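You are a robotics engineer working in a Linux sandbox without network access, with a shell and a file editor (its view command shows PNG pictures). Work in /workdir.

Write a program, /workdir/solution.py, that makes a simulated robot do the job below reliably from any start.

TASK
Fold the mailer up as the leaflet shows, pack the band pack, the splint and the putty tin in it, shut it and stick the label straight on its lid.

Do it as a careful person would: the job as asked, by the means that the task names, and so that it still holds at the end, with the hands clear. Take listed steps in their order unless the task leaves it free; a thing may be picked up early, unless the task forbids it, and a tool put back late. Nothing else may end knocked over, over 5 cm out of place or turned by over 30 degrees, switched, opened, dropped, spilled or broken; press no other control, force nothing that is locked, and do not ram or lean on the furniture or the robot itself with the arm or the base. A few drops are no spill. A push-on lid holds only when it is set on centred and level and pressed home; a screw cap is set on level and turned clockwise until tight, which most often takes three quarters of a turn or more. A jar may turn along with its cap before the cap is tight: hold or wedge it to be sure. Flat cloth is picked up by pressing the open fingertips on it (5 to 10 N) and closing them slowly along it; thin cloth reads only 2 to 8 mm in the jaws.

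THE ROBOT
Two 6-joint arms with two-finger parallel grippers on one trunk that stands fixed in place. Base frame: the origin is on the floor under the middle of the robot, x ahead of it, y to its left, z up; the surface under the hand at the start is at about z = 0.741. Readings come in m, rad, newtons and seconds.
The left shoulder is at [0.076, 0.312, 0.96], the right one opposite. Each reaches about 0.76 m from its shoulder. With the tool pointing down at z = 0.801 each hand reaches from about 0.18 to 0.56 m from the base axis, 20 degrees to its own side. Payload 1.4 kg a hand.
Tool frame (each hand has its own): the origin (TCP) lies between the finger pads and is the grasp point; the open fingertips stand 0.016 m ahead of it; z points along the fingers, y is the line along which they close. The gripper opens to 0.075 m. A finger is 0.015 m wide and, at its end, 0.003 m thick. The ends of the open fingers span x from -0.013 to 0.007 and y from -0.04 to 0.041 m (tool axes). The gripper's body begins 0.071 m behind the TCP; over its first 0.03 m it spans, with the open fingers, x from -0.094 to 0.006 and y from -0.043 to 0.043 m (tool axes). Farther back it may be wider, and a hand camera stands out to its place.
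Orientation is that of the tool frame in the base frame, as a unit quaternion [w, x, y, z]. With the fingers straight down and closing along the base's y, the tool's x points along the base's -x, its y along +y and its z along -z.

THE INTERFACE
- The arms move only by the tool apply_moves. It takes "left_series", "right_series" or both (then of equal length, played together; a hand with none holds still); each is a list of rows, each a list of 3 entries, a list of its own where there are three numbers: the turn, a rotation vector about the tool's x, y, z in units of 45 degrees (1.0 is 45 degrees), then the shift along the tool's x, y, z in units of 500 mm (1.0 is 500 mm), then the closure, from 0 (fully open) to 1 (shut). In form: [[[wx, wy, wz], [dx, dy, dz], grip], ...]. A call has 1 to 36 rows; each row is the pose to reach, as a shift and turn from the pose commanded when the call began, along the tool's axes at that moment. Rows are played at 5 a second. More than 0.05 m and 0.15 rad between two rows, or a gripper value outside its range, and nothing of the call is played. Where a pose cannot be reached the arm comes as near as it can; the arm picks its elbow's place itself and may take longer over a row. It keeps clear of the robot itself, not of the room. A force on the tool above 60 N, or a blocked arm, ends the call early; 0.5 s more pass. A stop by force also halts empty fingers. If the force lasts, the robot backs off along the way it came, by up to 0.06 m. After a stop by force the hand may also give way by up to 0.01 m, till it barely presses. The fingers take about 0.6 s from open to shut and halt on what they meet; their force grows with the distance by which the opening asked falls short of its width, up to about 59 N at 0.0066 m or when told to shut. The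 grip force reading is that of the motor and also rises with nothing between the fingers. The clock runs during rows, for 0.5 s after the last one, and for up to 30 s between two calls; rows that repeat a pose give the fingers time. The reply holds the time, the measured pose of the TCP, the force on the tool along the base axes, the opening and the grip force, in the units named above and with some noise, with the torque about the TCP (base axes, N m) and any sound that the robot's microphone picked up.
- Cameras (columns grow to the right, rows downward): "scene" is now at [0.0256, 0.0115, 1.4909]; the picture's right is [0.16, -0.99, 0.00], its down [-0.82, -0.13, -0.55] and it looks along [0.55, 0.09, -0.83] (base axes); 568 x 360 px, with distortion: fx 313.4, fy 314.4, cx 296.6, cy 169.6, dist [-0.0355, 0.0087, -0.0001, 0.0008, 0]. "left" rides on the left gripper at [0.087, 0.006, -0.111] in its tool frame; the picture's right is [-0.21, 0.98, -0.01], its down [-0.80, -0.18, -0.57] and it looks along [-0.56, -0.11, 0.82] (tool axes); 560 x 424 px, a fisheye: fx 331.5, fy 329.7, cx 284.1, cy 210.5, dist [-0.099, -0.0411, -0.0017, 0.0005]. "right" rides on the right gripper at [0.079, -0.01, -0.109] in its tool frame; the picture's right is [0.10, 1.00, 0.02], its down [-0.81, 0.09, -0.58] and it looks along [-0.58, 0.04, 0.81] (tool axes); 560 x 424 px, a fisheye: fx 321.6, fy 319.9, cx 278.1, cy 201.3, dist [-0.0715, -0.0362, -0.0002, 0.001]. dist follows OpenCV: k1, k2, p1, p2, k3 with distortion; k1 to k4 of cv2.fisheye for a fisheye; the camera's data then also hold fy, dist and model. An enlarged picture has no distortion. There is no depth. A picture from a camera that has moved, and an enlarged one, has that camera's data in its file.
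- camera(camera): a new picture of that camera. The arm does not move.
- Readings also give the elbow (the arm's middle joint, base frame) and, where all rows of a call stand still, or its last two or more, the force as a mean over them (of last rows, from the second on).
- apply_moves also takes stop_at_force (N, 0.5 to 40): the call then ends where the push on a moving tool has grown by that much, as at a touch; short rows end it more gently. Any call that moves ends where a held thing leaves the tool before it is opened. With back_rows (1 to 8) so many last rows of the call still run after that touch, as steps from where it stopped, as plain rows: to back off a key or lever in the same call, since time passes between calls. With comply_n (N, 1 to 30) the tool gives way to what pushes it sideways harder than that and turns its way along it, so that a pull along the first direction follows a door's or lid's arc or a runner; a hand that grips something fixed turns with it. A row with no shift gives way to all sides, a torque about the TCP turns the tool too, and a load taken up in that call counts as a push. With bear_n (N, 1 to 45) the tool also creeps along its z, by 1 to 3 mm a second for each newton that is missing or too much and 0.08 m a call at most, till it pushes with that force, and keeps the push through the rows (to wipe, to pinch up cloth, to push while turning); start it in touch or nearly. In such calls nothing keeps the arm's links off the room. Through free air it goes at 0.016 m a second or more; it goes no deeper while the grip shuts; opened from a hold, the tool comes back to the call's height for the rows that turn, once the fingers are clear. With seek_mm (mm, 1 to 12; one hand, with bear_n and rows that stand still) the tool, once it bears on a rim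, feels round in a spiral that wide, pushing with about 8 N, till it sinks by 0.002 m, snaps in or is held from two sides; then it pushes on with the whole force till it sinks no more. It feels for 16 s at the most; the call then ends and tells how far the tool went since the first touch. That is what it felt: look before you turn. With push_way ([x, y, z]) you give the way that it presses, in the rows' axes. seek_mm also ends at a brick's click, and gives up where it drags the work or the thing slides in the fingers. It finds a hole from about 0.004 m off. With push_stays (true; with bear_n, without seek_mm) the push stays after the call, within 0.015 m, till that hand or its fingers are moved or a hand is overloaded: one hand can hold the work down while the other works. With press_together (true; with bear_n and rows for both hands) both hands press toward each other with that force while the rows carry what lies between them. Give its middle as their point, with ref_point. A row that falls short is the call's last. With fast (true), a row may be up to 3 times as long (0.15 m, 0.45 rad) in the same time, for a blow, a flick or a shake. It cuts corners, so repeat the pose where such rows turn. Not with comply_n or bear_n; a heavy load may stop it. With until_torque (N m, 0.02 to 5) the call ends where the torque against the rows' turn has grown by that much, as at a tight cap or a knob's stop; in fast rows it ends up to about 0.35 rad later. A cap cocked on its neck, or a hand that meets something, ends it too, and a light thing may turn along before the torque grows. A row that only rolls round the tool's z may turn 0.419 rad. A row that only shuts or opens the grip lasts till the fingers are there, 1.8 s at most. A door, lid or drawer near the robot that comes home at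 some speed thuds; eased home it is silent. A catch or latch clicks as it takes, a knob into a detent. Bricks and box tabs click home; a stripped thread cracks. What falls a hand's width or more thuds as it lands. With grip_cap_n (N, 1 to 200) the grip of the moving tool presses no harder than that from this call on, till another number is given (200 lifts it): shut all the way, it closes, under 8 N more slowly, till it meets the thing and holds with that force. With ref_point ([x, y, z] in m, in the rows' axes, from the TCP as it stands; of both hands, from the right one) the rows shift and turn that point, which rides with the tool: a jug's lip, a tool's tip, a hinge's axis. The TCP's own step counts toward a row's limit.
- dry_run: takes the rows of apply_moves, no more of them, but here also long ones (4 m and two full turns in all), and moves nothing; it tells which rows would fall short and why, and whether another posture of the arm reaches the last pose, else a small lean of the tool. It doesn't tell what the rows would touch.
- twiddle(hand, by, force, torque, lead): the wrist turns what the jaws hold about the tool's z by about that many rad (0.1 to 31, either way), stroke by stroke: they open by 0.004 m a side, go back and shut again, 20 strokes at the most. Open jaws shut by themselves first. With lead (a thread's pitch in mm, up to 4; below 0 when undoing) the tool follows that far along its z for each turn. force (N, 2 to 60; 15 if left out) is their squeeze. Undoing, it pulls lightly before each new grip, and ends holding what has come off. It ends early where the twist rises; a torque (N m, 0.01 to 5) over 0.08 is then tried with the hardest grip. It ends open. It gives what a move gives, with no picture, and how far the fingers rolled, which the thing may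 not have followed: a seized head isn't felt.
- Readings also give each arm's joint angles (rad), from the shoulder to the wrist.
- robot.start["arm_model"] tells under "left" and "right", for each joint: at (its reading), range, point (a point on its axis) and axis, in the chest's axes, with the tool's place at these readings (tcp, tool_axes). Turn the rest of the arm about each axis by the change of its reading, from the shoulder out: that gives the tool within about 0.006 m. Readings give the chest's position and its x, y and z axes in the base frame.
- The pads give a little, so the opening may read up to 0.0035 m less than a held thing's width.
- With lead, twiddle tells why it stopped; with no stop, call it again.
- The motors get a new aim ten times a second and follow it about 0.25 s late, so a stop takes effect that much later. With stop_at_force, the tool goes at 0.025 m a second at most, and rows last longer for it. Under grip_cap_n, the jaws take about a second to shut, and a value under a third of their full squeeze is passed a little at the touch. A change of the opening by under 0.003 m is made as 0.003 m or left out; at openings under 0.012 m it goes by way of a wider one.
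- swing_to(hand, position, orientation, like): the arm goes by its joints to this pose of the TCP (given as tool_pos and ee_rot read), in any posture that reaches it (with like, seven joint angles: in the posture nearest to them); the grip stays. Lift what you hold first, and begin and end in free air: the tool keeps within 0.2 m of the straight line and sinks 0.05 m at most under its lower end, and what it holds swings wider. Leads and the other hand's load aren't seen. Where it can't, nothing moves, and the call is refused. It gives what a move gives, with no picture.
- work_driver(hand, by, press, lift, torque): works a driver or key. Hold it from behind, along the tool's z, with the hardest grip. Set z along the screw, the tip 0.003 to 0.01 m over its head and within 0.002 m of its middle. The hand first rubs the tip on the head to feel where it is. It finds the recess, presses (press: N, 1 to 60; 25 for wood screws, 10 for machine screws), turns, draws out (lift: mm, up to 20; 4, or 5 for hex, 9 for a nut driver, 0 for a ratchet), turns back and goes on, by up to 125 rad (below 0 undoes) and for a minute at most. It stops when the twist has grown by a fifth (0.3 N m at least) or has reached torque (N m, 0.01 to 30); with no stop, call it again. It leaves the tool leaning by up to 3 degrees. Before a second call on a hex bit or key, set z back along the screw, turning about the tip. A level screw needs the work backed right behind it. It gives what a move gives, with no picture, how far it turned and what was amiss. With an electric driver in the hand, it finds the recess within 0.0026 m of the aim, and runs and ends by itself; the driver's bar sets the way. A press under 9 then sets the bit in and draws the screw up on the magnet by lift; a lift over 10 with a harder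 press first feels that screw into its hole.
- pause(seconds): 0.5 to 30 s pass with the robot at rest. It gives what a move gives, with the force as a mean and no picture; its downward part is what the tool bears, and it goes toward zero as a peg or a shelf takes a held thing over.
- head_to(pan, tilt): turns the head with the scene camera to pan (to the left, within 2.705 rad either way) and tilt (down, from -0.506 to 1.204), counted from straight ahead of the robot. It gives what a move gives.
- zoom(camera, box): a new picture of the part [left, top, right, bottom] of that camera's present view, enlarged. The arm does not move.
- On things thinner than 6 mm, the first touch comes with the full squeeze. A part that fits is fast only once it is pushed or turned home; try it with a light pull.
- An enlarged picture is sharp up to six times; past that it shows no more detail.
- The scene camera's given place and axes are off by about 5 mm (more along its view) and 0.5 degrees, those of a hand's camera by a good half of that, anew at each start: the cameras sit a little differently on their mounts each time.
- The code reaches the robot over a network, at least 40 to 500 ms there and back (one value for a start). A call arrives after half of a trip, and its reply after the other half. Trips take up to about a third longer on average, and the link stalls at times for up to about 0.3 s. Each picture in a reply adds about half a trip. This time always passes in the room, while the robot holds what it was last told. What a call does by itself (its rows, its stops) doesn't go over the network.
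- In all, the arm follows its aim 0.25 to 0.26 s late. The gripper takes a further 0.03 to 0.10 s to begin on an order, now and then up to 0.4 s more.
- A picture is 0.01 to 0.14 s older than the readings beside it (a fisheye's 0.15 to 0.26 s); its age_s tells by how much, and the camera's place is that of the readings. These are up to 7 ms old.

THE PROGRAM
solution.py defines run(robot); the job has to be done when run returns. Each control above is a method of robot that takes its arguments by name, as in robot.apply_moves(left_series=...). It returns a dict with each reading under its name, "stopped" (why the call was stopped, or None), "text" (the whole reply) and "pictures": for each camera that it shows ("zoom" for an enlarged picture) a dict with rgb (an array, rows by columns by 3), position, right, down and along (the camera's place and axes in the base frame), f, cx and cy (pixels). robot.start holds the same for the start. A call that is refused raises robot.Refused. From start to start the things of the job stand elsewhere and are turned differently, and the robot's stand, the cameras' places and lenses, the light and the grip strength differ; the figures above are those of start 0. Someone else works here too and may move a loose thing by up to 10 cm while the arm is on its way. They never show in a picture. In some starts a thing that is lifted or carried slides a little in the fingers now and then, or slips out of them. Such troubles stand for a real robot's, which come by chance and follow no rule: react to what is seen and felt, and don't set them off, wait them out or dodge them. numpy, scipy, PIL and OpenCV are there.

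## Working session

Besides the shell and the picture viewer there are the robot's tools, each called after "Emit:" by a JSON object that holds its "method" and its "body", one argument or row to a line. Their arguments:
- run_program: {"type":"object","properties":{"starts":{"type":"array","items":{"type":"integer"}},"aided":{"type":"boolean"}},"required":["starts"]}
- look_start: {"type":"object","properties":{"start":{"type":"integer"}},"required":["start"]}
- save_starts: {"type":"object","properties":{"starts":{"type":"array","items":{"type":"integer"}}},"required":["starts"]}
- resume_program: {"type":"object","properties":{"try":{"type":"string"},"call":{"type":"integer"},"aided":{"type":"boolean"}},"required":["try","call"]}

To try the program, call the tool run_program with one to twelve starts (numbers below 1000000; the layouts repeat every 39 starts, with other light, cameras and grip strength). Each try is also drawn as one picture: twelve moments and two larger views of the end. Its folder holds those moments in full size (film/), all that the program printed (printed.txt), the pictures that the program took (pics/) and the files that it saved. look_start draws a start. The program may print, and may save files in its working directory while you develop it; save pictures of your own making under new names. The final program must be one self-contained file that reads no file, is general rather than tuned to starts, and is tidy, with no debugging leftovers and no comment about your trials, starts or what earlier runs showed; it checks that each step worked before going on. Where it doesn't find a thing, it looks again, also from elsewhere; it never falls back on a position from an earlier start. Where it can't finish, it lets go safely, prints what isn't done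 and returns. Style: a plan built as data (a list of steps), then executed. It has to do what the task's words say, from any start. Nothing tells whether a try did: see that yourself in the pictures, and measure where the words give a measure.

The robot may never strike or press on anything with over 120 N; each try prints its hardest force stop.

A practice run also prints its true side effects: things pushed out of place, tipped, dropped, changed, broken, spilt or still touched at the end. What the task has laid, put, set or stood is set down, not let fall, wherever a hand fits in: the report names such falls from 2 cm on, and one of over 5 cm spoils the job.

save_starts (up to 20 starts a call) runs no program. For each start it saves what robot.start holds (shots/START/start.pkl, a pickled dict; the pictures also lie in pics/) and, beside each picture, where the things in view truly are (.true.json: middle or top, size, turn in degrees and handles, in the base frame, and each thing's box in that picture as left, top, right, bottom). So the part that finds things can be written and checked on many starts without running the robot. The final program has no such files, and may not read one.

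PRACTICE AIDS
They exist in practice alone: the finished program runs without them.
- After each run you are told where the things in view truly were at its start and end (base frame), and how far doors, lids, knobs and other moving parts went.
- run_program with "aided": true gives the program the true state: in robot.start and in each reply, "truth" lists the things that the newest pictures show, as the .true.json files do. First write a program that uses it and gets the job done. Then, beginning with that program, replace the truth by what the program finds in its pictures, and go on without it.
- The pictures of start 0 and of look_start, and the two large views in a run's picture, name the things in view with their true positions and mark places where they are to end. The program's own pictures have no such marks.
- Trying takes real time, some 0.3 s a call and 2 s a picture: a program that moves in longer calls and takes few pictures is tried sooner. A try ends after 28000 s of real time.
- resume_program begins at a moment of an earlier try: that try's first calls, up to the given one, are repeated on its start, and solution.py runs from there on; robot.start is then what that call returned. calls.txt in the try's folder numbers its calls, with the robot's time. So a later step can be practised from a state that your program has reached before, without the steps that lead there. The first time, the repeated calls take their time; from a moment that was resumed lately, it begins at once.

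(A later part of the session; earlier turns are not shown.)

```bash
cd /workdir && grep -n "STEP\|MOVED mailer\|lag\[\|PRINT\|SEEN" runs/175_start358/log.txt | sed -n '/stand the back wall up (0)/,$p' | cut -c1-210 | head -48
```

```text
35:STEP [342s #169] stand the back wall up (0) cpu 32
36:   MOVED mailer [366s] [-44 7 0] 16 
37:   [366s] 6/6 lag[2 -0 -16]: l tip[-27 -3 48] z[6 -2 -6] F[-1 4 11] o0 r tip[158 -23 -0] z[-6 -0 -7] F[1 0 24] o0  Ri=2 Rt=7 B=116 Lw=-10 lid=-20
38:  SEEN [392s] [341 49 755] -82 err[-8 -6] -0.8 c[96] 2s | F=75 B=70 lid=-12 Lbe=4 Rbe=3 Ri=9
39:STEP [392s #185] stand the back wall up (1) cpu 40
41:  SEEN [414s] [396 38 755] -90 err[-7 -6] -0.1 c[96] 0s | F=75 B=67 lid=-12 tuck=3 Ri=8
42:   MOVED mailer [431s] [6 -3 4] -2 begin>travel>follow
43:   MOVED mailer [436s] [-27 4 -4] 9 
44:   [436s] 6/6 lag[-7 -3 -15]: l tip[-18 -1 42] z[6 -2 -6] F[-1 4 8] o0 r tip[156 -26 -2] z[-5 2 -8] F[1 2 24] o0  Ri=2 Rt=7 B=138
45:  SEEN [462s] [370 40 755] -83 err[-8 -6] -0.5 c[96] 1s | F=76 B=77 lid=-12 Lfe=4 Lbe=-3 Lw=3 Ri=8
46:STEP [462s #212] stand the back wall up (2) cpu 50
48:  SEEN [483s] [397 56 755] -90 err[-8 -7] -0.7 c[96] 1s | F=75 B=74 lid=-12 tuck=3 Lbe=-4 Lw=3 Ri=8
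49:   MOVED mailer [507s] [-22 2 0] 7 
50:   [507s] 6/6 lag[-2 -2 -13]: l tip[-23 -2 40] z[5 -2 -7] F[-2 5 10] o0 r tip[156 -26 -2] z[-4 2 -8] F[-0 2 23] o0  Ri=2 Rt=7 B=139 lid=-18
51:  SEEN [532s] [373 58 755] -82 err[-8 -6] -0.9 c[91] 2s | F=75 B=79 lid=-12 Lbe=-4 Ri=8
52:STEP [532s #240] stand the front wall up (0) cpu 63
55:  SEEN [565s] [397 38 755] -90 err[-8 -6] -0.9 c[95] 0s | F=76 B=75 lid=-12 Lbe=-3 Lw=3 Rbe=-3 Ri=8
56:   [588s] 10/10 lag[-4 -4 -12]: l tip[-28 1 45] z[0 6 -6] F[-2 -4 12] o41 r tip[69 16 -2] z[-5 3 -7] F[-1 3 25] o0  Ri=2 Rt=7 Rfe=-25 F=146 Lfe=-25
57:  SEEN [613s] [401 37 755] -92 err[-7 -6] -0.7 c[96] 2s | F=88 B=75 lid=-12 Lfe=-17 Lbe=-3 Rfe=-17 Ri=7
58:STEP [613s #287] turn in the left back ear (0) cpu 74
59:   [637s] 7/7 lag[-2 -4 -4]: l tip[-64 37 22] z[5 5 -5] F[-1 -2 2] o0 r tip[31 -4 2] z[-2 -0 -9] F[-1 1 13] o0  Lbe=144
60:  SEEN [657s] [401 37 755] -92 err[-7 -6] -0.6 c[97] 1s | F=88 B=71 lid=-12 Lfe=-17 Lbe=83 Rfe=-17 Ri=7
61:STEP [657s #302] turn in the left front ear (0) cpu 82
62:   [682s] 7/7 lag[-2 6 0]: l tip[-67 -33 12] z[5 -0 -7] F[-1 -0 -1] o0 r tip[33 -1 2] z[-2 -0 -9] F[-1 -0 14] o0  Lfe=149
63:  SEEN [702s] [402 36 755] -93 err[-7 -6] -0.9 c[97] 1s | F=84 B=69 lid=-12 Lfe=75(!84) Lbe=85 Lw=3 Rfe=-16 Ri=6
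64:STEP [702s #317] turn in the right back ear (0) cpu 90
65:   [724s] 7/7 lag[2 -3 -3]: r tip[64 38 24] z[-5 5 -6] F[1 1 0] o0 l tip[-30 -7 1] z[1 1 -9] F[-0 0 14] o0  Rt=7 Rbe=148 Lfe=84
66:  SEEN [745s] [399 37 755] -95 err[-7 -6] -0.8 c[96] 1s | F=84 B=69 lid=-12 tuck=3 Lfe=88 Lbe=84 Lw=3 Rfe=-16 Rbe=85 Ro=3 Ri=5
67:STEP [745s #332] turn in the right front ear (0) cpu 97
68:   [769s] 7/7 lag[1 5 -0]: r tip[65 -36 15] z[-6 -0 -6] F[2 1 2] o0 l tip[-31 -3 2] z[1 1 -9] F[-0 -2 13] o0  Rt=7 Rfe=149
69:  SEEN [789s] [399 36 755] -94 err[-8 -6] -0.2 c[96] 1s | F=83 B=68 lid=-12 Lfe=88 Lbe=84 Lw=3 Rfe=85 Rbe=86 Ro=3 Ri=6
70:STEP [789s #347] crease the left side (0) cpu 105
71:   MOVED mailer [812s] [2 24 66] 0 
72:   MOVED mailer [820s] [-2 -24 -62] 0 
73:   MOVED mailer [823s] [0 0 -4] 0 pinch>let_go
74:  SEEN [831s] [398 35 755] -94 err[-8 -6] -0.9 c[96] 2s | F=88 B=68 lid=-12 tuck=3 Lfe=87 Lbe=84 Lo=7 Lw=3 Rfe=85 Rbe=85 Ri=7
75:STEP [831s #364] stand the back wall up (3) cpu 111
76:   MOVED mailer [854s] [-59 -23 12] 15 
77:   [854s] 6/6 lag[11 -2 15]: l tip[-36 -3 12] z[4 -2 -8] F[-5 -2 2] o0 r tip[161 -37 -0] z[-4 -3 -8] F[2 -0 28] o0  Rt=7 B=85 lid=-22
78:   MOVED mailer [869s] [0 2 -14] 0 
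79:  SEEN [878s] [340 14 755] -80 err[-8 -5] -0.5 c[97] 1s | F=88 B=76 lid=-12 Lfe=88(!83) Lbe=81 Lo=9 Lw=10(!23) Rfe=85 Rbe=84 Ri=6 Rw=4
80:STEP [878s #380] stand the back wall up (4) cpu 116
82:  SEEN [900s] [356 37 755] -92 err[-8 -6] -0.5 c[96] 1s | F=88 B=76 lid=-12 Lfe=87(!83) Lbe=82 Lo=8 Lw=22 Rfe=85 Rbe=84 Ri=7
83:   MOVED mailer [923s] [-47 -15 0] 19 
84:   [923s] 6/6 lag[13 -16 -26]: l tip[-38 11 52] z[4 0 -8] F[-16 2 22] o0 r tip[168 -21 -2] z[-7 2 -6] F[10 -1 33] o0  Rt=7 B=92
85:   MOVED mailer [939s] [-8 -14 18] 5 
86:   MOVED mailer [943s] [-3 5 -18] 0 trying>step_back>travel>follow
87:  SEEN [949s] [299 14 755] -67 err[-7 -5] -0.4 c[94] 4s | F=88 B=72 lid=-12 Lfe=87(!83) Lbe=81 Lo=9 Lw=22 Rfe=86 Rbe=85 Ri=7
```

```bash
cd /workdir && for f in runs/1{66,69,75}_*/log.txt; do awk -v n=${f:5:12} '/^STEP/{on=($0~/stand the back wall up/); if(on)printf "%s", (k++?" | ":n" ")} on&&/MOVED mailer/{printf "mv%s ", $NF} on&&/lag\[/{match($0,/ B=[0-9]+/); printf "%s>", substr($0,RSTART+3,RLENGTH-3)} on&&/SEEN/{match($0,/ B=[0-9]+/); b=substr($0,RSTART+3,RLENGTH-3); printf "%s ", b} /STEP.*lock the left side \(0/{printf "  =>%s", last; exit} /SEEN/{match($0,/ B=[0-9]+/); last=substr($0,RSTART+3,RLENGTH-3)} END{print ""}' $f; done
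```

```text
166_start313 mv12 125>74  | 73 mv6 139>81  | 83 139>86   =>72
166_start316 141>88   =>79
166_start327 45 143>90   =>80
166_start328 46 46 46 46 143>91   =>82
166_start329 142>90   =>80
166_start331 44 139>96   =>77
166_start334 45 139>86   =>70
166_start336 142>91   =>80
166_start338 143>91   =>79

166_start341 46 46 45 140>89   =>80
166_start342 140>87   =>80
169_start323 46 mv4 138>83   =>76
169_start331 44 140>87   =>80
169_start340 141>88   =>79
169_start344 142>88   =>80
169_start345 141>88   =>81
169_start346 143>90   =>80
169_start349 43 141>87   =>78
169_start351 140>87   =>79
169_start356 45 145>92   =>79
169_start358 mvbegin>travel>follow mv16 119>71  | 67 mv7 138>78  | mv7 140>79   =>69
169_start369 mv1 140>87   =>77
169_start374 146>92   =>81
175_start344 142>89   =>82
175_start346 143>91   =>80
175_start358 mv16 116>70  | 67 mvbegin>travel>follow mv9 138>77  | 74 mv7 139>79  | mv15 85>mv0 76  | 76 mv19 92>mv5 mvtrying>step_back>travel>follow 72 
175_start369 140>85   =>78
175_start391 142>91   =>81
175_start395 44 mv-2 140>92   =>78
175_start403 140>87   =>78
175_start408 141>91   =>78
175_start410 45 141>88   =>79
175_start413 mv-1 141>90   =>77
175_start426 142>90   =>80
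175_start428 mv-4 140>87   =>79
```

```bash
cd /workdir && python3 - <<'E'
import sys;sys.path.insert(0,'tools')
from ed import *
sub('plan.py','crease("back"), 82, 68, OPEN','crease("back"), 82, 58, OPEN')
sub('pack.py','''    rig.grip(hand, 1, grip_cap_n=5)
''','''    for closure, cap in ((closure_for(item.size[1] / MM + 8), 3), (1, 3), (1, 5)):  # a gentle touch, then a light grip
        rig.grip(hand, closure, grip_cap_n=cap)
''')
sub('fold.py','''90 + SIDE[hand] * np.arange(0, 51, 10))
              for x in (0, 20, 40, 55, 68)]''','''90 + SIDE[hand] * np.arange(0, lean + 1, 10))
              for x, lean in ((0, 60), (20, 60), (40, 50), (50, 40), (60, 30), (68, 10))]''')
sub('shut.py','''(42, 14) if flap == "tuck" else (38, 0)''','''(42, np.clip(18 - angles["lid"], 6, 14)) if flap == "tuck" else (38, 0)''')
E
sh b.sh; sed -i "s#runs/16\[69\]_\*#runs/1[67][569]_*#" tmp/tk.py; sed -i "s#print(run\[-3:\],pstr(b.mailer)\[:8\],#print(run[-3:],pstr(b.mailer)[:8],'L%.0f'%b.angles['lid'],#" tmp/tk.py; time sh p.sh < tmp/tk.py; sed -n '/^def pinching/,/^def /p;/^def either/,/^def /p' src/motion.py
```

```text
313 [397 37  L-7 4 ok0 7 ok0 | 316 [401 35  L3 2 ok20 4 ok-20 | 327 [394 39  L2 2 ok20 3 ok-20 | 328 [411 40  L4 2 ok20 4 ok-20 | 329 [400 39  L2 2 ok20 4 ok-20 | 334 [425 47  L3 2 ok20 4 ok-40 | 336 [393 41  L2 2 ok20 4 ok-20 | 338 [415 41  L2 2 ok20 4 ok-20 | 341 [404 40  L2 2 ok20 4 ok-40 | 342 [391 41  L2 2 ok0 3 ok-20 | 323 [394 39  L2 2 ok20 4 ok-20 | 331 [414 23  L3 2 ok20 4 ok-20 | 340 [417 38  L2 2 ok20 4 ok-20 | 344 [403 40  L3 2 ok20 4 ok-20 | 345 [403 44  L2 2 ok20 4 ok-20 | 346 [407 45  L2 2 ok20 4 ok-40 | 349 [414 85  L2 1 ok20 6 ok-40 | 351 [428 39  L2 3 ok20 4 ok-40 | 356 [409 23  L2 2 ok20 4 ok-20 | 358 [399 -3  L-12 9 ok0 8 ok-0 | 374 [406 39  L4 2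 ok20 4 ok-20 | 344 [409 40  L2 2 ok20 4 ok-20 | 346 [405 40  L2 2 ok20 4 ok-20 | 369 [425 83  L10 1 ok20 4 ok-40 | 391 [405 33  L3 2 ok20 4 ok-20 | 395 [425 42  L8 1 ok20 3 ok-20 | 403 [400 60  L2 2 ok40 4 ok-40 | 408 [425 118 L8 1 ok20 5 ok-40 | 410 [393 61  L2 2 ok-0 4 ok-40 | 413 [413 67  L10 1 ok20 3 ok-20 | 426 [390 42  L2 2 ok20 3 ok-40 | 428 [424 100 L12 1 X0 4 ok-20 | def either(stops, dislike=1.0):
    """One stop with the poses of several; the earlier ones are liked better."""
    return replace(stops[0], grasps=None, poses=np.vstack([stop.poses for stop in stops]),
                   costs=np.concatenate([stop.costs + dislike * k for k, stop in enumerate(stops)]))


def pinching(stops):
def pinching(stops):
    return [replace(stop, draws_back=k in (0, len(stops) - 1)) for k, stop in enumerate(stops)]


def near(axis, way, degrees, both_ways=False):
real	0m16.162s
user	0m30.209s
sys	0m0.313s
```

```bash
cd /workdir && grep -n "plan_either" src/*.py | cut -c1-170; python3 - <<'E'
import sys;sys.path.insert(0,'tools')
from ed import *
sub('fold.py','''def clamp_front(bench, stroke):
    """Holds the tray down by its front wall, for the other hand's stroke."""
    hand, angles''','''def front_grasp(bench, stroke):
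    """A pose astride the front wall for the hand that a stroke leaves free."""
    hand, angles''','''    bench.clamp(hand, bench.holding_pose(hand, either(pinching(grasps)), [stroke], 18), 18)
''','''    return bench.holding_pose(hand, either(pinching(grasps)), [stroke], 18)


def clamp_front(bench, stroke):
    """Holds the tray down by its front wall, for the other hand's stroke."""
    bench.clamp(OTHER[stroke.hand], front_grasp(bench, stroke), 18)
''')
E
awk 'length>130{print FILENAME":"FNR": "length}' src/*.py | tr '\n' ' '; awk 'length>120' src/*.py | wc -l; wc -l src/*.py | tail -1
```

```text
src/shut.py:76:    work_flap(bench, bench.plan_either(lambda hand: flap_bending(hand, "tuck", bench.angles, 86, 45, 3)))
src/shut.py:80:    work_flap(bench, bench.plan_either(lambda hand: flap_nipping(hand, "tuck", bench.angles, 122 + 3 * attempt, 66, 5)))
src/work.py:110:    def plan_either(self, stops_for):
src/fold.py:42: 133 src/fold.py:151: 144 src/fold.py:274: 133 src/look.py:167: 134 src/look.py:175: 138 src/look.py:197: 131 src/pack.py:92: 136 src/plan.py:52: 140 src/plan.py:64: 132 src/sight.py:22: 131 src/slide.py:142: 134 src/slide.py:146: 132 src/survey.py:81: 131 src/survey.py:85: 132 src/survey.py:158: 145 src/survey.py:170: 133 src/work.py:79: 133 82
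  2844 total
```

```bash
cd /workdir && python3 - <<'E'
import sys;sys.path.insert(0,'tools')
from ed import *
cut('work.py','    def plan_either(self, stops_for):','    def travel(self','')
sub('shut.py','''def bend_tuck(bench, attempt):
    work_flap(bench, bench.plan_either(lambda hand: flap_bending(hand, "tuck", bench.angles, 86, 45, 3)))
''','''def work_tuck(bench, stops_for):
    """Works the tuck flap with the hand that does it more easily, while the other holds the tray."""
    found = []
    for hand in HANDS:
        with contextlib.suppress(Trouble):
            stroke = bench.plan(hand, stops_for(hand))
            front_grasp(bench, stroke)
            found.append(stroke)
    if not found:
        raise Trouble("neither hand has reach and room at the tuck flap")
    work_flap(bench, min(found, key=lambda stroke: stroke.cost))


def bend_tuck(bench, attempt):
    work_tuck(bench, lambda hand: flap_bending(hand, "tuck", bench.angles, 86, 45, 3))
''','''    work_flap(bench, bench.plan_either(lambda hand: flap_nipping(hand, "tuck", bench.angles, 122 + 3 * attempt, 66, 5)))''',
'''    work_tuck(bench, lambda hand: flap_nipping(hand, "tuck", bench.angles, 122 + 3 * attempt, 66, 5))''')
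E
sed -n 104,114p src/work.py; cat src/blank.py src/sight.py
```

```text
                trouble = error
        if not found:
            raise trouble
        poses, cost, stops = min(found, key=lambda entry: entry[1])
        return Stroke(hand, stops, poses, cost)

    def travel(self, hand, goal, closure=1.0):
        """Takes a hand through free air to a pose."""
        self.let_go(hand)
        arm = self.arms[hand]
        if arm.astray:

# ---------------------------------------------------------------- the mailer
# Its frame: origin under the middle of its floor, x to its right, y toward its lid, z up.

CARD = 3 * MM
HUB = np.array([0, 58, 0]) * MM  # the middle of the flat blank


def _both_sides(half):
    return half + [(-x, y) for x, y in reversed(half) if x]


def _panels():
    """name: (parent, point on the crease, axis that folds it up, outline), for the flat blank in mm."""
    ear = [(100, 65), (153.5, 65), (157, 68.5), (157, 106), (132.5, 119.5), (100, 122)]
    panels = {
        "floor": (None, (0, 0), (1, 0), _both_sides([(103.2, -61.5), (103.2, 61.5)])),
        "front": ("floor", (0, -61.5), (-1, 0),
                  _both_sides([(0, -114), (7.5, -117), (10.5, -124.5), (100, -124.5), (100, -61.5)])),
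        "back": ("floor", (0, 61.5), (1, 0), _both_sides([(100, 61.5), (100, 124.5)])),
        "lid": ("back", (0, 124.5), (1, 0), _both_sides([(92.2, 124.5), (92.2, 244)])),
        "tuck": ("lid", (0, 244), (1, 0),
                 _both_sides([(87.3, 244), (87.3, 278), (84.5, 289), (76.5, 297), (65.5, 300)])),
    }
    side = {
        "front ear": ("front", 100, [(x, -y) for x, y in reversed(ear)]),
        "back ear": ("back", 100, ear),
        "outer": ("floor", 103.2, [(103.2, -61.5), (166.4, -62.3), (166.4, 62.3), (103.2, 61.5)]),
        "top": ("outer", 166.4, [(166.4, -58), (173.1, -58), (173.1, 58), (166.4, 58)]),
        "inner": ("top", 173.1, [(173.1, -58), (233.7, -55.5), (233.7, 55.5), (173.1, 58)]),
        "wing": ("lid", 92.2, [(92.2, 126.5), (99, 127), (110, 131.5), (128, 148), (145.7, 176.5),
                               (145.7, 217.5), (92.2, 236.5)]),
    }
    for hand, s in (("left", -1), ("right", 1)):
        for name, (parent, crease, outline) in side.items():
            panels[f"{hand} {name}"] = (f"{hand} {parent}" if parent in side else parent, (s * crease, 0),
                                        (0, -s), [(s * x, y) for x, y in outline[::s]])
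    return {name: (parent, np.array([*point, 1.5]) * MM, np.array([*axis, 0.0]),
                   np.array([(x, y, 1.5) for x, y in outline]) * MM)
            for name, (parent, point, axis, outline) in panels.items()}


PANELS = _panels()
LID_PANELS = ("lid", "tuck", "left wing", "right wing")


def folded(angles):
    """For each panel, the motion that takes it from the flat blank to where these creases (degrees) put it.

    Under "lying", another panel than the floor may be named that stays flat on the table.
    """
    places = {None: np.eye(4)}
    for name, (parent, point, axis, _) in PANELS.items():
        angle = angles.get(name, 0.0)
        places[name] = places[parent] @ about(point, axis * angle * DEG) if angle else places[parent]
    if "lying" in angles:
        return {name: inverse(places[angles["lying"]]) @ place for name, place in places.items()}
    return places


def _cover(outline):
    """Points spread over a panel."""
    low, high = outline.min(0), outline.max(0)
    grid = [(x, y, low[2]) for x in np.arange(low[0] + 0.012, high[0], 0.016)
            for y in np.arange(low[1] + 0.012, high[1], 0.016)
            if cv2.pointPolygonTest(outline[:, :2].astype(np.float32), (x, y), True) > 0.005]
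    return np.vstack([outline, along_outline(outline, 0.01)[0], np.reshape(grid, (-1, 3))])


PANEL_POINTS = {name: _cover(panel[3]) for name, panel in PANELS.items()}


def raised_points(angles, without=()):
    """Points of the panels that stand off the table."""
    places = folded(angles)
    points = np.vstack([apply(places[name], PANEL_POINTS[name]) for name in PANELS if name not in without])
    return points[points[:, 2] > 5 * MM]


# ---------------------------------------------------------------- outlines in pictures

def greenness(rgb):
    return np.minimum(rgb[..., 1], rgb[..., 2]) - rgb[..., 0]


def tealness(rgb):
    """From 0 to 1: how much a colour is like the card's."""
    return np.clip((greenness(rgb) / (rgb[..., 0] + 6) - 0.06) / 0.34, 0, 1)


def blobs(mask, least=20):
    """The connected parts of a mask, largest first."""
    _, labels, stats, _ = cv2.connectedComponentsWithStats(mask.astype(np.uint8))
    areas = stats[1:, cv2.CC_STAT_AREA]
    return [labels == k + 1 for k in np.argsort(-areas)[:8] if areas[k] >= least]


def closed(mask, size):
    return cv2.morphologyEx(mask.astype(np.uint8), cv2.MORPH_CLOSE, cv2.getStructuringElement(cv2.MORPH_ELLIPSE, (size, size))) > 0


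def fit_outline(view, contrast, outline, start, spread, reaches, weigh=None):
    """Adjusts parameters till an outline lies where a contrast picture steps down.

    outline(parameters) gives points on it and points a little outside it; weigh(parameters) how much each counts.
    Gives the parameters and, for each point, whether it lies on such a step.
    """
    x = np.zeros(len(start))
    for reach in reaches:
        pixels, beyond = view.project(outline(start + x * spread))
        across = unit(beyond - pixels)
        steps = np.arange(-reach - 1, reach + 1.1, 0.5)
        profile = sample(contrast, pixels[:, None] + across[:, None] * steps[:, None])
        drops, steps = np.nan_to_num(profile[:, :-2] - profile[:, 2:]), steps[1:-1]
        peaks = np.argmax(drops * np.exp(-(steps / reach) ** 2), axis=1)
        shares = np.maximum(drops, 1e-3) ** 2 * (np.abs(steps - steps[peaks, None]) < 1.6)
        offsets = shares @ steps / shares.sum(1)
        found = (drops[np.arange(len(peaks)), peaks] > 2.5) & view.inside(pixels)
        weights = found * (weigh(start + x * spread) if weigh else 1.0)
        slopes = np.column_stack([np.sum((view.project(outline(start + (x + 1e-3 * d) * spread)[0]) - pixels) * across, 1)
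                                  for d in np.eye(len(x))]) / 1e-3
        change = np.zeros(len(x))
        for scale in reach * np.array([0.5, 0.3, 0.2, 0.2]):
            misses = offsets - slopes @ change
            pull = slopes.T * weights / (scale ** 2 + misses ** 2)
            change = np.linalg.solve(pull @ slopes + np.eye(len(x)), pull @ offsets - x)
        x += change
    return start + x * spread, found & (np.abs(misses) < 1.6)


def fit_camera(view, contrast, points, spread, reaches):
    """The pose from which a view shows an outline of known place; with the count of points that agree."""
    def moved(x):
        return view.pose @ pose(rot(x[:3]), x[3:])

    x, agree = fit_outline(view, contrast, lambda x: apply(view.pose @ inverse(moved(x)), points), np.zeros(6),
                           np.repeat(spread, 3), reaches)
    return moved(x), int(agree.sum())


# ---------------------------------------------------------------- seeing the mailer

IN_SIGHT = 0.2  # the robot's chest hides what is nearer than this
PLAN_OF_BLANK = np.full((500, 640), -1, np.int32)
for number, panel in enumerate(PANELS.values()):
    cv2.fillPoly(PLAN_OF_BLANK, [np.round(panel[3][:, 1::-1] / MM + (320, 250)).astype(np.int32)], number)


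def panel_at(points):
    """The number of the panel at each place of the flat blank, or -1."""
    x, y = np.moveaxis(np.clip(points[..., :2] / MM + (250.5, 320.5), 0, (499, 639)).astype(int), -1, 0)
    return PLAN_OF_BLANK[x, y]


def _rims():
    """Points round all panels: their panel, place, outward direction, and whether the card is cut there."""
    parts = [along_outline(panel[3], 0.005) for panel in PANELS.values()]
    owners = np.repeat(np.arange(len(parts)), [len(points) for points, _ in parts])
    points, outward = np.vstack([points for points, _ in parts]), np.cross(np.vstack([ways for _, ways in parts]), EZ)
    parents = np.array([list(PANELS).index(panel[0] or "floor") for panel in PANELS.values()])
    beyond = panel_at(points + 2 * MM * outward)
    return owners, points, outward, (beyond < 0) | ((parents[beyond] != owners) & (parents[owners] != beyond))


RIM_OWNERS, RIM, RIM_OUTWARD, RIM_CUT = _rims()
BLANK_OUTLINE = np.array([RIM, RIM + MM * RIM_OUTWARD])[
    :, np.all([panel_at(RIM + d * MM * RIM_OUTWARD) < 0 for d in (2, 5, 10)], 0)] + EZ * CARD / 2

# The mailer's state as a vector: x, y, yaw, then these creases, with their ranges. "rolled" stands for two creases.
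BENDS = {"back": (0, 112), "lid": (-12, 96), "front": (0, 115), "tuck": (-8, 95),
         **{f"{hand} {name}": span for hand in HANDS for name, span in (
             ("outer", (0, 92)), ("rolled", (0, 182)), ("front ear", (-45, 120)), ("back ear", (-30, 120)), ("wing", (-8, 112)))}}
LOWERED = 36  # the angle from which the lid hides its flaps
EDGE_ON = 38  # the angle at which the tuck of the standing lid hardly shows
BEND_INDEX = {name: 3 + k for k, name in enumerate(BENDS)}


def rolled(angles, hand):
    return angles[f"{hand} top"] + angles[f"{hand} inner"]


class MailerFit:
    """Finds the place and the creases with which the mailer looks as in a view."""

    def __init__(self, view, height, locked=None, convex=False):
        self.view, self.height, self.contrast, self.locked = view, height, greenness(view.rgb), locked or {}
        self.expected = None  # the likeliest state
        teal = tealness(view.rgb)
        parts = blobs(closed(teal > 0.5, 7), 1200)
        if not parts:
            raise Trouble("the mailer is not in sight")
        self.card = binary_fill_holes(parts[0])
        if convex:
            hull = cv2.convexHull(np.argwhere(self.card)[:, ::-1].astype(np.int32))
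            self.card = cv2.fillConvexPoly(self.card.astype(np.uint8), hull, 1) > 0
        self.gain = cv2.resize(np.maximum(teal, 0.5 * self.card) - 0.4, None, fx=0.5, fy=0.5, interpolation=cv2.INTER_AREA)
        dx, dy = (cv2.Sobel(cv2.GaussianBlur(self.contrast, (0, 0), 0.7), -1, *order) for order in ((1, 0), (0, 1)))
        edges, heading = cv2.Canny(dx.astype(np.int16), dy.astype(np.int16), 18, 30, L2gradient=True) > 0, np.arctan2(-dy, -dx)
        self.from_edges = np.array([cv2.distanceTransform(
            (~(edges & (np.abs(wrap(heading - k * math.pi / 8)) < 0.5))).astype(np.uint8), cv2.DIST_L2, 3) for k in range(16)])

    @staticmethod
    def state(mailer, angles):
        angles = {**angles, **{f"{hand} rolled": rolled(angles, hand) for hand in HANDS}}
        return np.array([*mailer[:2, 3], yaw_of(mailer), *(angles[name] for name in BENDS)])

    def unpack(self, x):
        angles = {name: float(x[k]) for name, k in BEND_INDEX.items()}
        for hand in HANDS:
            roll = angles.pop(f"{hand} rolled")
            angles[f"{hand} top"] = float(np.interp(roll, (0, 65, 110, 180), (0, 5, 36, 80)))
            angles[f"{hand} inner"] = roll - angles[f"{hand} top"]
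        return level(x[0], x[1], self.height, x[2]), {**angles, **self.locked}

    def places(self, x):
        mailer, angles = self.unpack(x)
        return mailer @ np.array(list(folded(angles).values())[1:])

    def rims(self, places):
        """The rims of the faces that are turned to the camera, and points a little outside them."""
        eyes = apply(inverse(places), self.view.pose[:3, 3])[RIM_OWNERS]
        points = RIM + np.outer(np.sign(eyes[:, 2]), EZ) * CARD / 2
        T = places[RIM_OWNERS]
        return np.einsum("nij,knj->kni", T[:, :3, :3], [points, points + MM * RIM_OUTWARD]) + T[:, :3, 3]

    def silhouette(self, places):
        mask = np.zeros(self.gain.shape, np.uint8)
        for T, panel in zip(places, PANELS.values()):
            cv2.fillPoly(mask, [np.round(4 * self.view.project(apply(T, panel[3])) - 2).astype(np.int32)], 1, shift=3)
        return mask

    def showing(self, places, mask):
        """For each point of the rims: its pixel, the way across the rim there, and how clearly it ought to show."""
        back, rims = inverse(places), self.rims(places)
        eyes, points = apply(back, self.view.pose[:3, 3]), apply(back, rims[0])
        rays = unit(eyes[:, None] - points)
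        ahead = (CARD / 2 - points[..., 2]) / (rays[..., 2] + 1e-9)
        hides = (panel_at(points + rays * ahead[..., None]) == np.arange(len(places))[:, None]) & (ahead > 4 * MM)
        own = rays[RIM_OWNERS, np.arange(len(RIM))]
        pixels, beyond = self.view.project(rims)
        lengthwise = self.view.project(rims[0] + np.cross(rims[1] - rims[0], places[RIM_OWNERS, :3, 2])) - pixels
        across = unit(lengthwise[:, ::-1] * (1, -1))
        across *= np.sign(np.sum(across * (beyond - pixels), 1))[:, None]
        stands_out = sample(mask, (pixels + 5 * across)[None] / 2)[0] == 0
        cut_shows = RIM_CUT & (np.sum(own * RIM_OUTWARD, 1) > 0.3)
        clear = ~hides.any(0) & (stands_out | cut_shows) & self.view.inside(pixels) & (np.abs(own[:, 2]) > 0.02)
        length = np.linalg.norm(lengthwise, axis=1)
        return pixels, across, clear * length / length.max()

    def weights(self, x):
        places = self.places(x)
        return self.showing(places, self.silhouette(places))[2]

    def covering(self, x):
        return np.sum(self.gain, where=self.silhouette(self.places(x)) > 0)

    def score(self, x, blur=2.0):
        places = self.places(x)
        mask = self.silhouette(places)
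        pixels, across, weights = self.showing(places, mask)
        columns, rows = np.clip(pixels.round().astype(int), 0, self.view.size - 1).T
        away = self.from_edges[np.round(np.arctan2(across[:, 1], across[:, 0]) * 8 / math.pi).astype(int) % 16, rows, columns]
        surprise = np.interp(np.abs(x - self.expected)[3:], (0, 15, 25, 60), (0, 1, 1, 6)).sum()
        return weights @ (np.exp(-(away / blur) ** 2) - 0.4) + 0.2 * np.sum(self.gain, where=mask > 0) - surprise

    def refine(self, x, reaches=(7, 4, 2.5), give=4.0):
        """The nearest good fit, and the panels of it whose rims are not where they should show."""
        x, agree = fit_outline(self.view, self.contrast, lambda x: self.rims(self.places(x)), x,
                               np.array([0.01, 0.01, 0.06] + [give] * len(BENDS)), reaches, lambda x: 0.3 * self.weights(x))
        x[3:] = np.clip(x[3:], *np.transpose(list(BENDS.values())))
        weights = self.weights(x)
        missing, due = np.bincount(RIM_OWNERS, weights * ~agree), np.bincount(RIM_OWNERS, weights)
        return x, [name for name, a, b in zip(PANELS, missing, due) if a > 1.5 + 0.25 * b]

    def locate(self, x, turns):
        """Shifts and turns the mailer as it is till it covers the card in the picture."""
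        def centred(x):
            middles = [self.view.on_plane(np.argwhere(mask).mean(0)[::-1] * scale, self.height) if mask.any() else 0
                       for mask, scale in ((self.card[::2, ::2], 2), (self.silhouette(self.places(x)), 2))]
            return x + np.pad((middles[0] - middles[1])[:2], (0, len(x) - 2))

        ways = np.eye(len(x))[:3]
        x = max([x] + [centred(centred(x + ways[2] * turn * DEG)) for turn in turns], key=self.covering)
        for step in (8, 4, 4, 2, 2):
            for way in ways * np.array([[MM], [MM], [0.4 * DEG]]):
                x = max((x + k * step * way for k in (0, -1, 1)), key=self.covering)
        return x

    def scan(self, x, names, step):
        """The best state with any angle of a crease, or of a side wall's two: it stays rolled up only when upright."""
        index = [BEND_INDEX[name] for name in names]
        grid = np.stack(np.meshgrid(*(np.arange(*BENDS[name], step) for name in names)), -1).reshape(-1, len(names))
        grid = grid[(grid[:, -1] < 135) | (grid[:, 0] > 78)]
        states = np.tile(x, (len(grid), 1))
        states[:, index] = grid
        return max([x, *states], key=lambda y: self.score(y, 1.5 + step / 4))

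    def track(self, mailer, guesses, turns):
        """From where the mailer was and what its creases may be to what they are; and how well that covers the card."""
        self.expected = self.state(mailer, guesses[-1])
        x, doubtful = max((self.refine(self.locate(self.state(mailer, angles), turns)) for angles in guesses),
                          key=lambda fit: self.score(fit[0]))
        doubtful += [name for name in PANELS if np.ptp([angles.get(name, 0) for angles in guesses]) > 3]
        for _ in range(3):
            y, doubtful = x, set(doubtful) - set(self.locked)
            if {"back", "lid"} & doubtful:
                y = self.scan(y if self.locked.get("left outer") else self.scan(y, ["back"], 1.5), ["lid"], 2)
            for name in BENDS:
                hand = name.split()[0]
                if name.endswith("outer") and set(side_panels(hand)[:3]) & doubtful:
                    y = self.scan(y, [name, f"{hand} rolled"], 7.5)
                elif name in doubtful and name not in ("back", "lid"):
                    y = self.scan(y, [name], 2.5)
            if y is x:
                break
            y, doubtful = self.refine(y)
            if self.score(y) < self.score(x) + 0.5:
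                break
            x = y
        if x[BEND_INDEX["tuck"]] > EDGE_ON and "tuck" in self.refine(x)[1]:
            x[BEND_INDEX["tuck"]] = EDGE_ON
        mask = self.silhouette(self.places(x)) > 0
        mask[mask] = self.view.on_plane(2 * np.argwhere(mask)[:, ::-1], self.height)[:, 0] > IN_SIGHT
        card = cv2.resize(self.card.astype(np.uint8), mask.shape[::-1]) > 0
        return *self.unpack(x), np.sum(mask & card) / np.sum(mask | card)


def lid_angle(view, mailer):
    """A lowered lid has much the same outline at any angle. Its fold tells it: from behind, the first edge across the box."""
    angles, beside_label = np.arange(LOWERED, 93, 0.25), [(x, 244, 0) for x in (*range(-84, -50), *range(64, 84))]
    places = mailer @ np.array([folded({"back": 90, "lid": angle})["lid"] for angle in angles])
    shades = hues(sample(view.rgb, view.project(apply(places, np.array(beside_label) * MM))))
    steps = np.linalg.norm(np.median(shades[8:] - shades[:-8], axis=1), axis=1)
    steps[unit(apply(inverse(places[:-8]), view.pose[:3, 3]))[:, 2] > -0.04] = 0
    first = np.argmax(steps >= min(0.08, steps.max()))
    return float(min(90, angles[first + np.argmax(steps[first:first + 10]) + 4]))
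```

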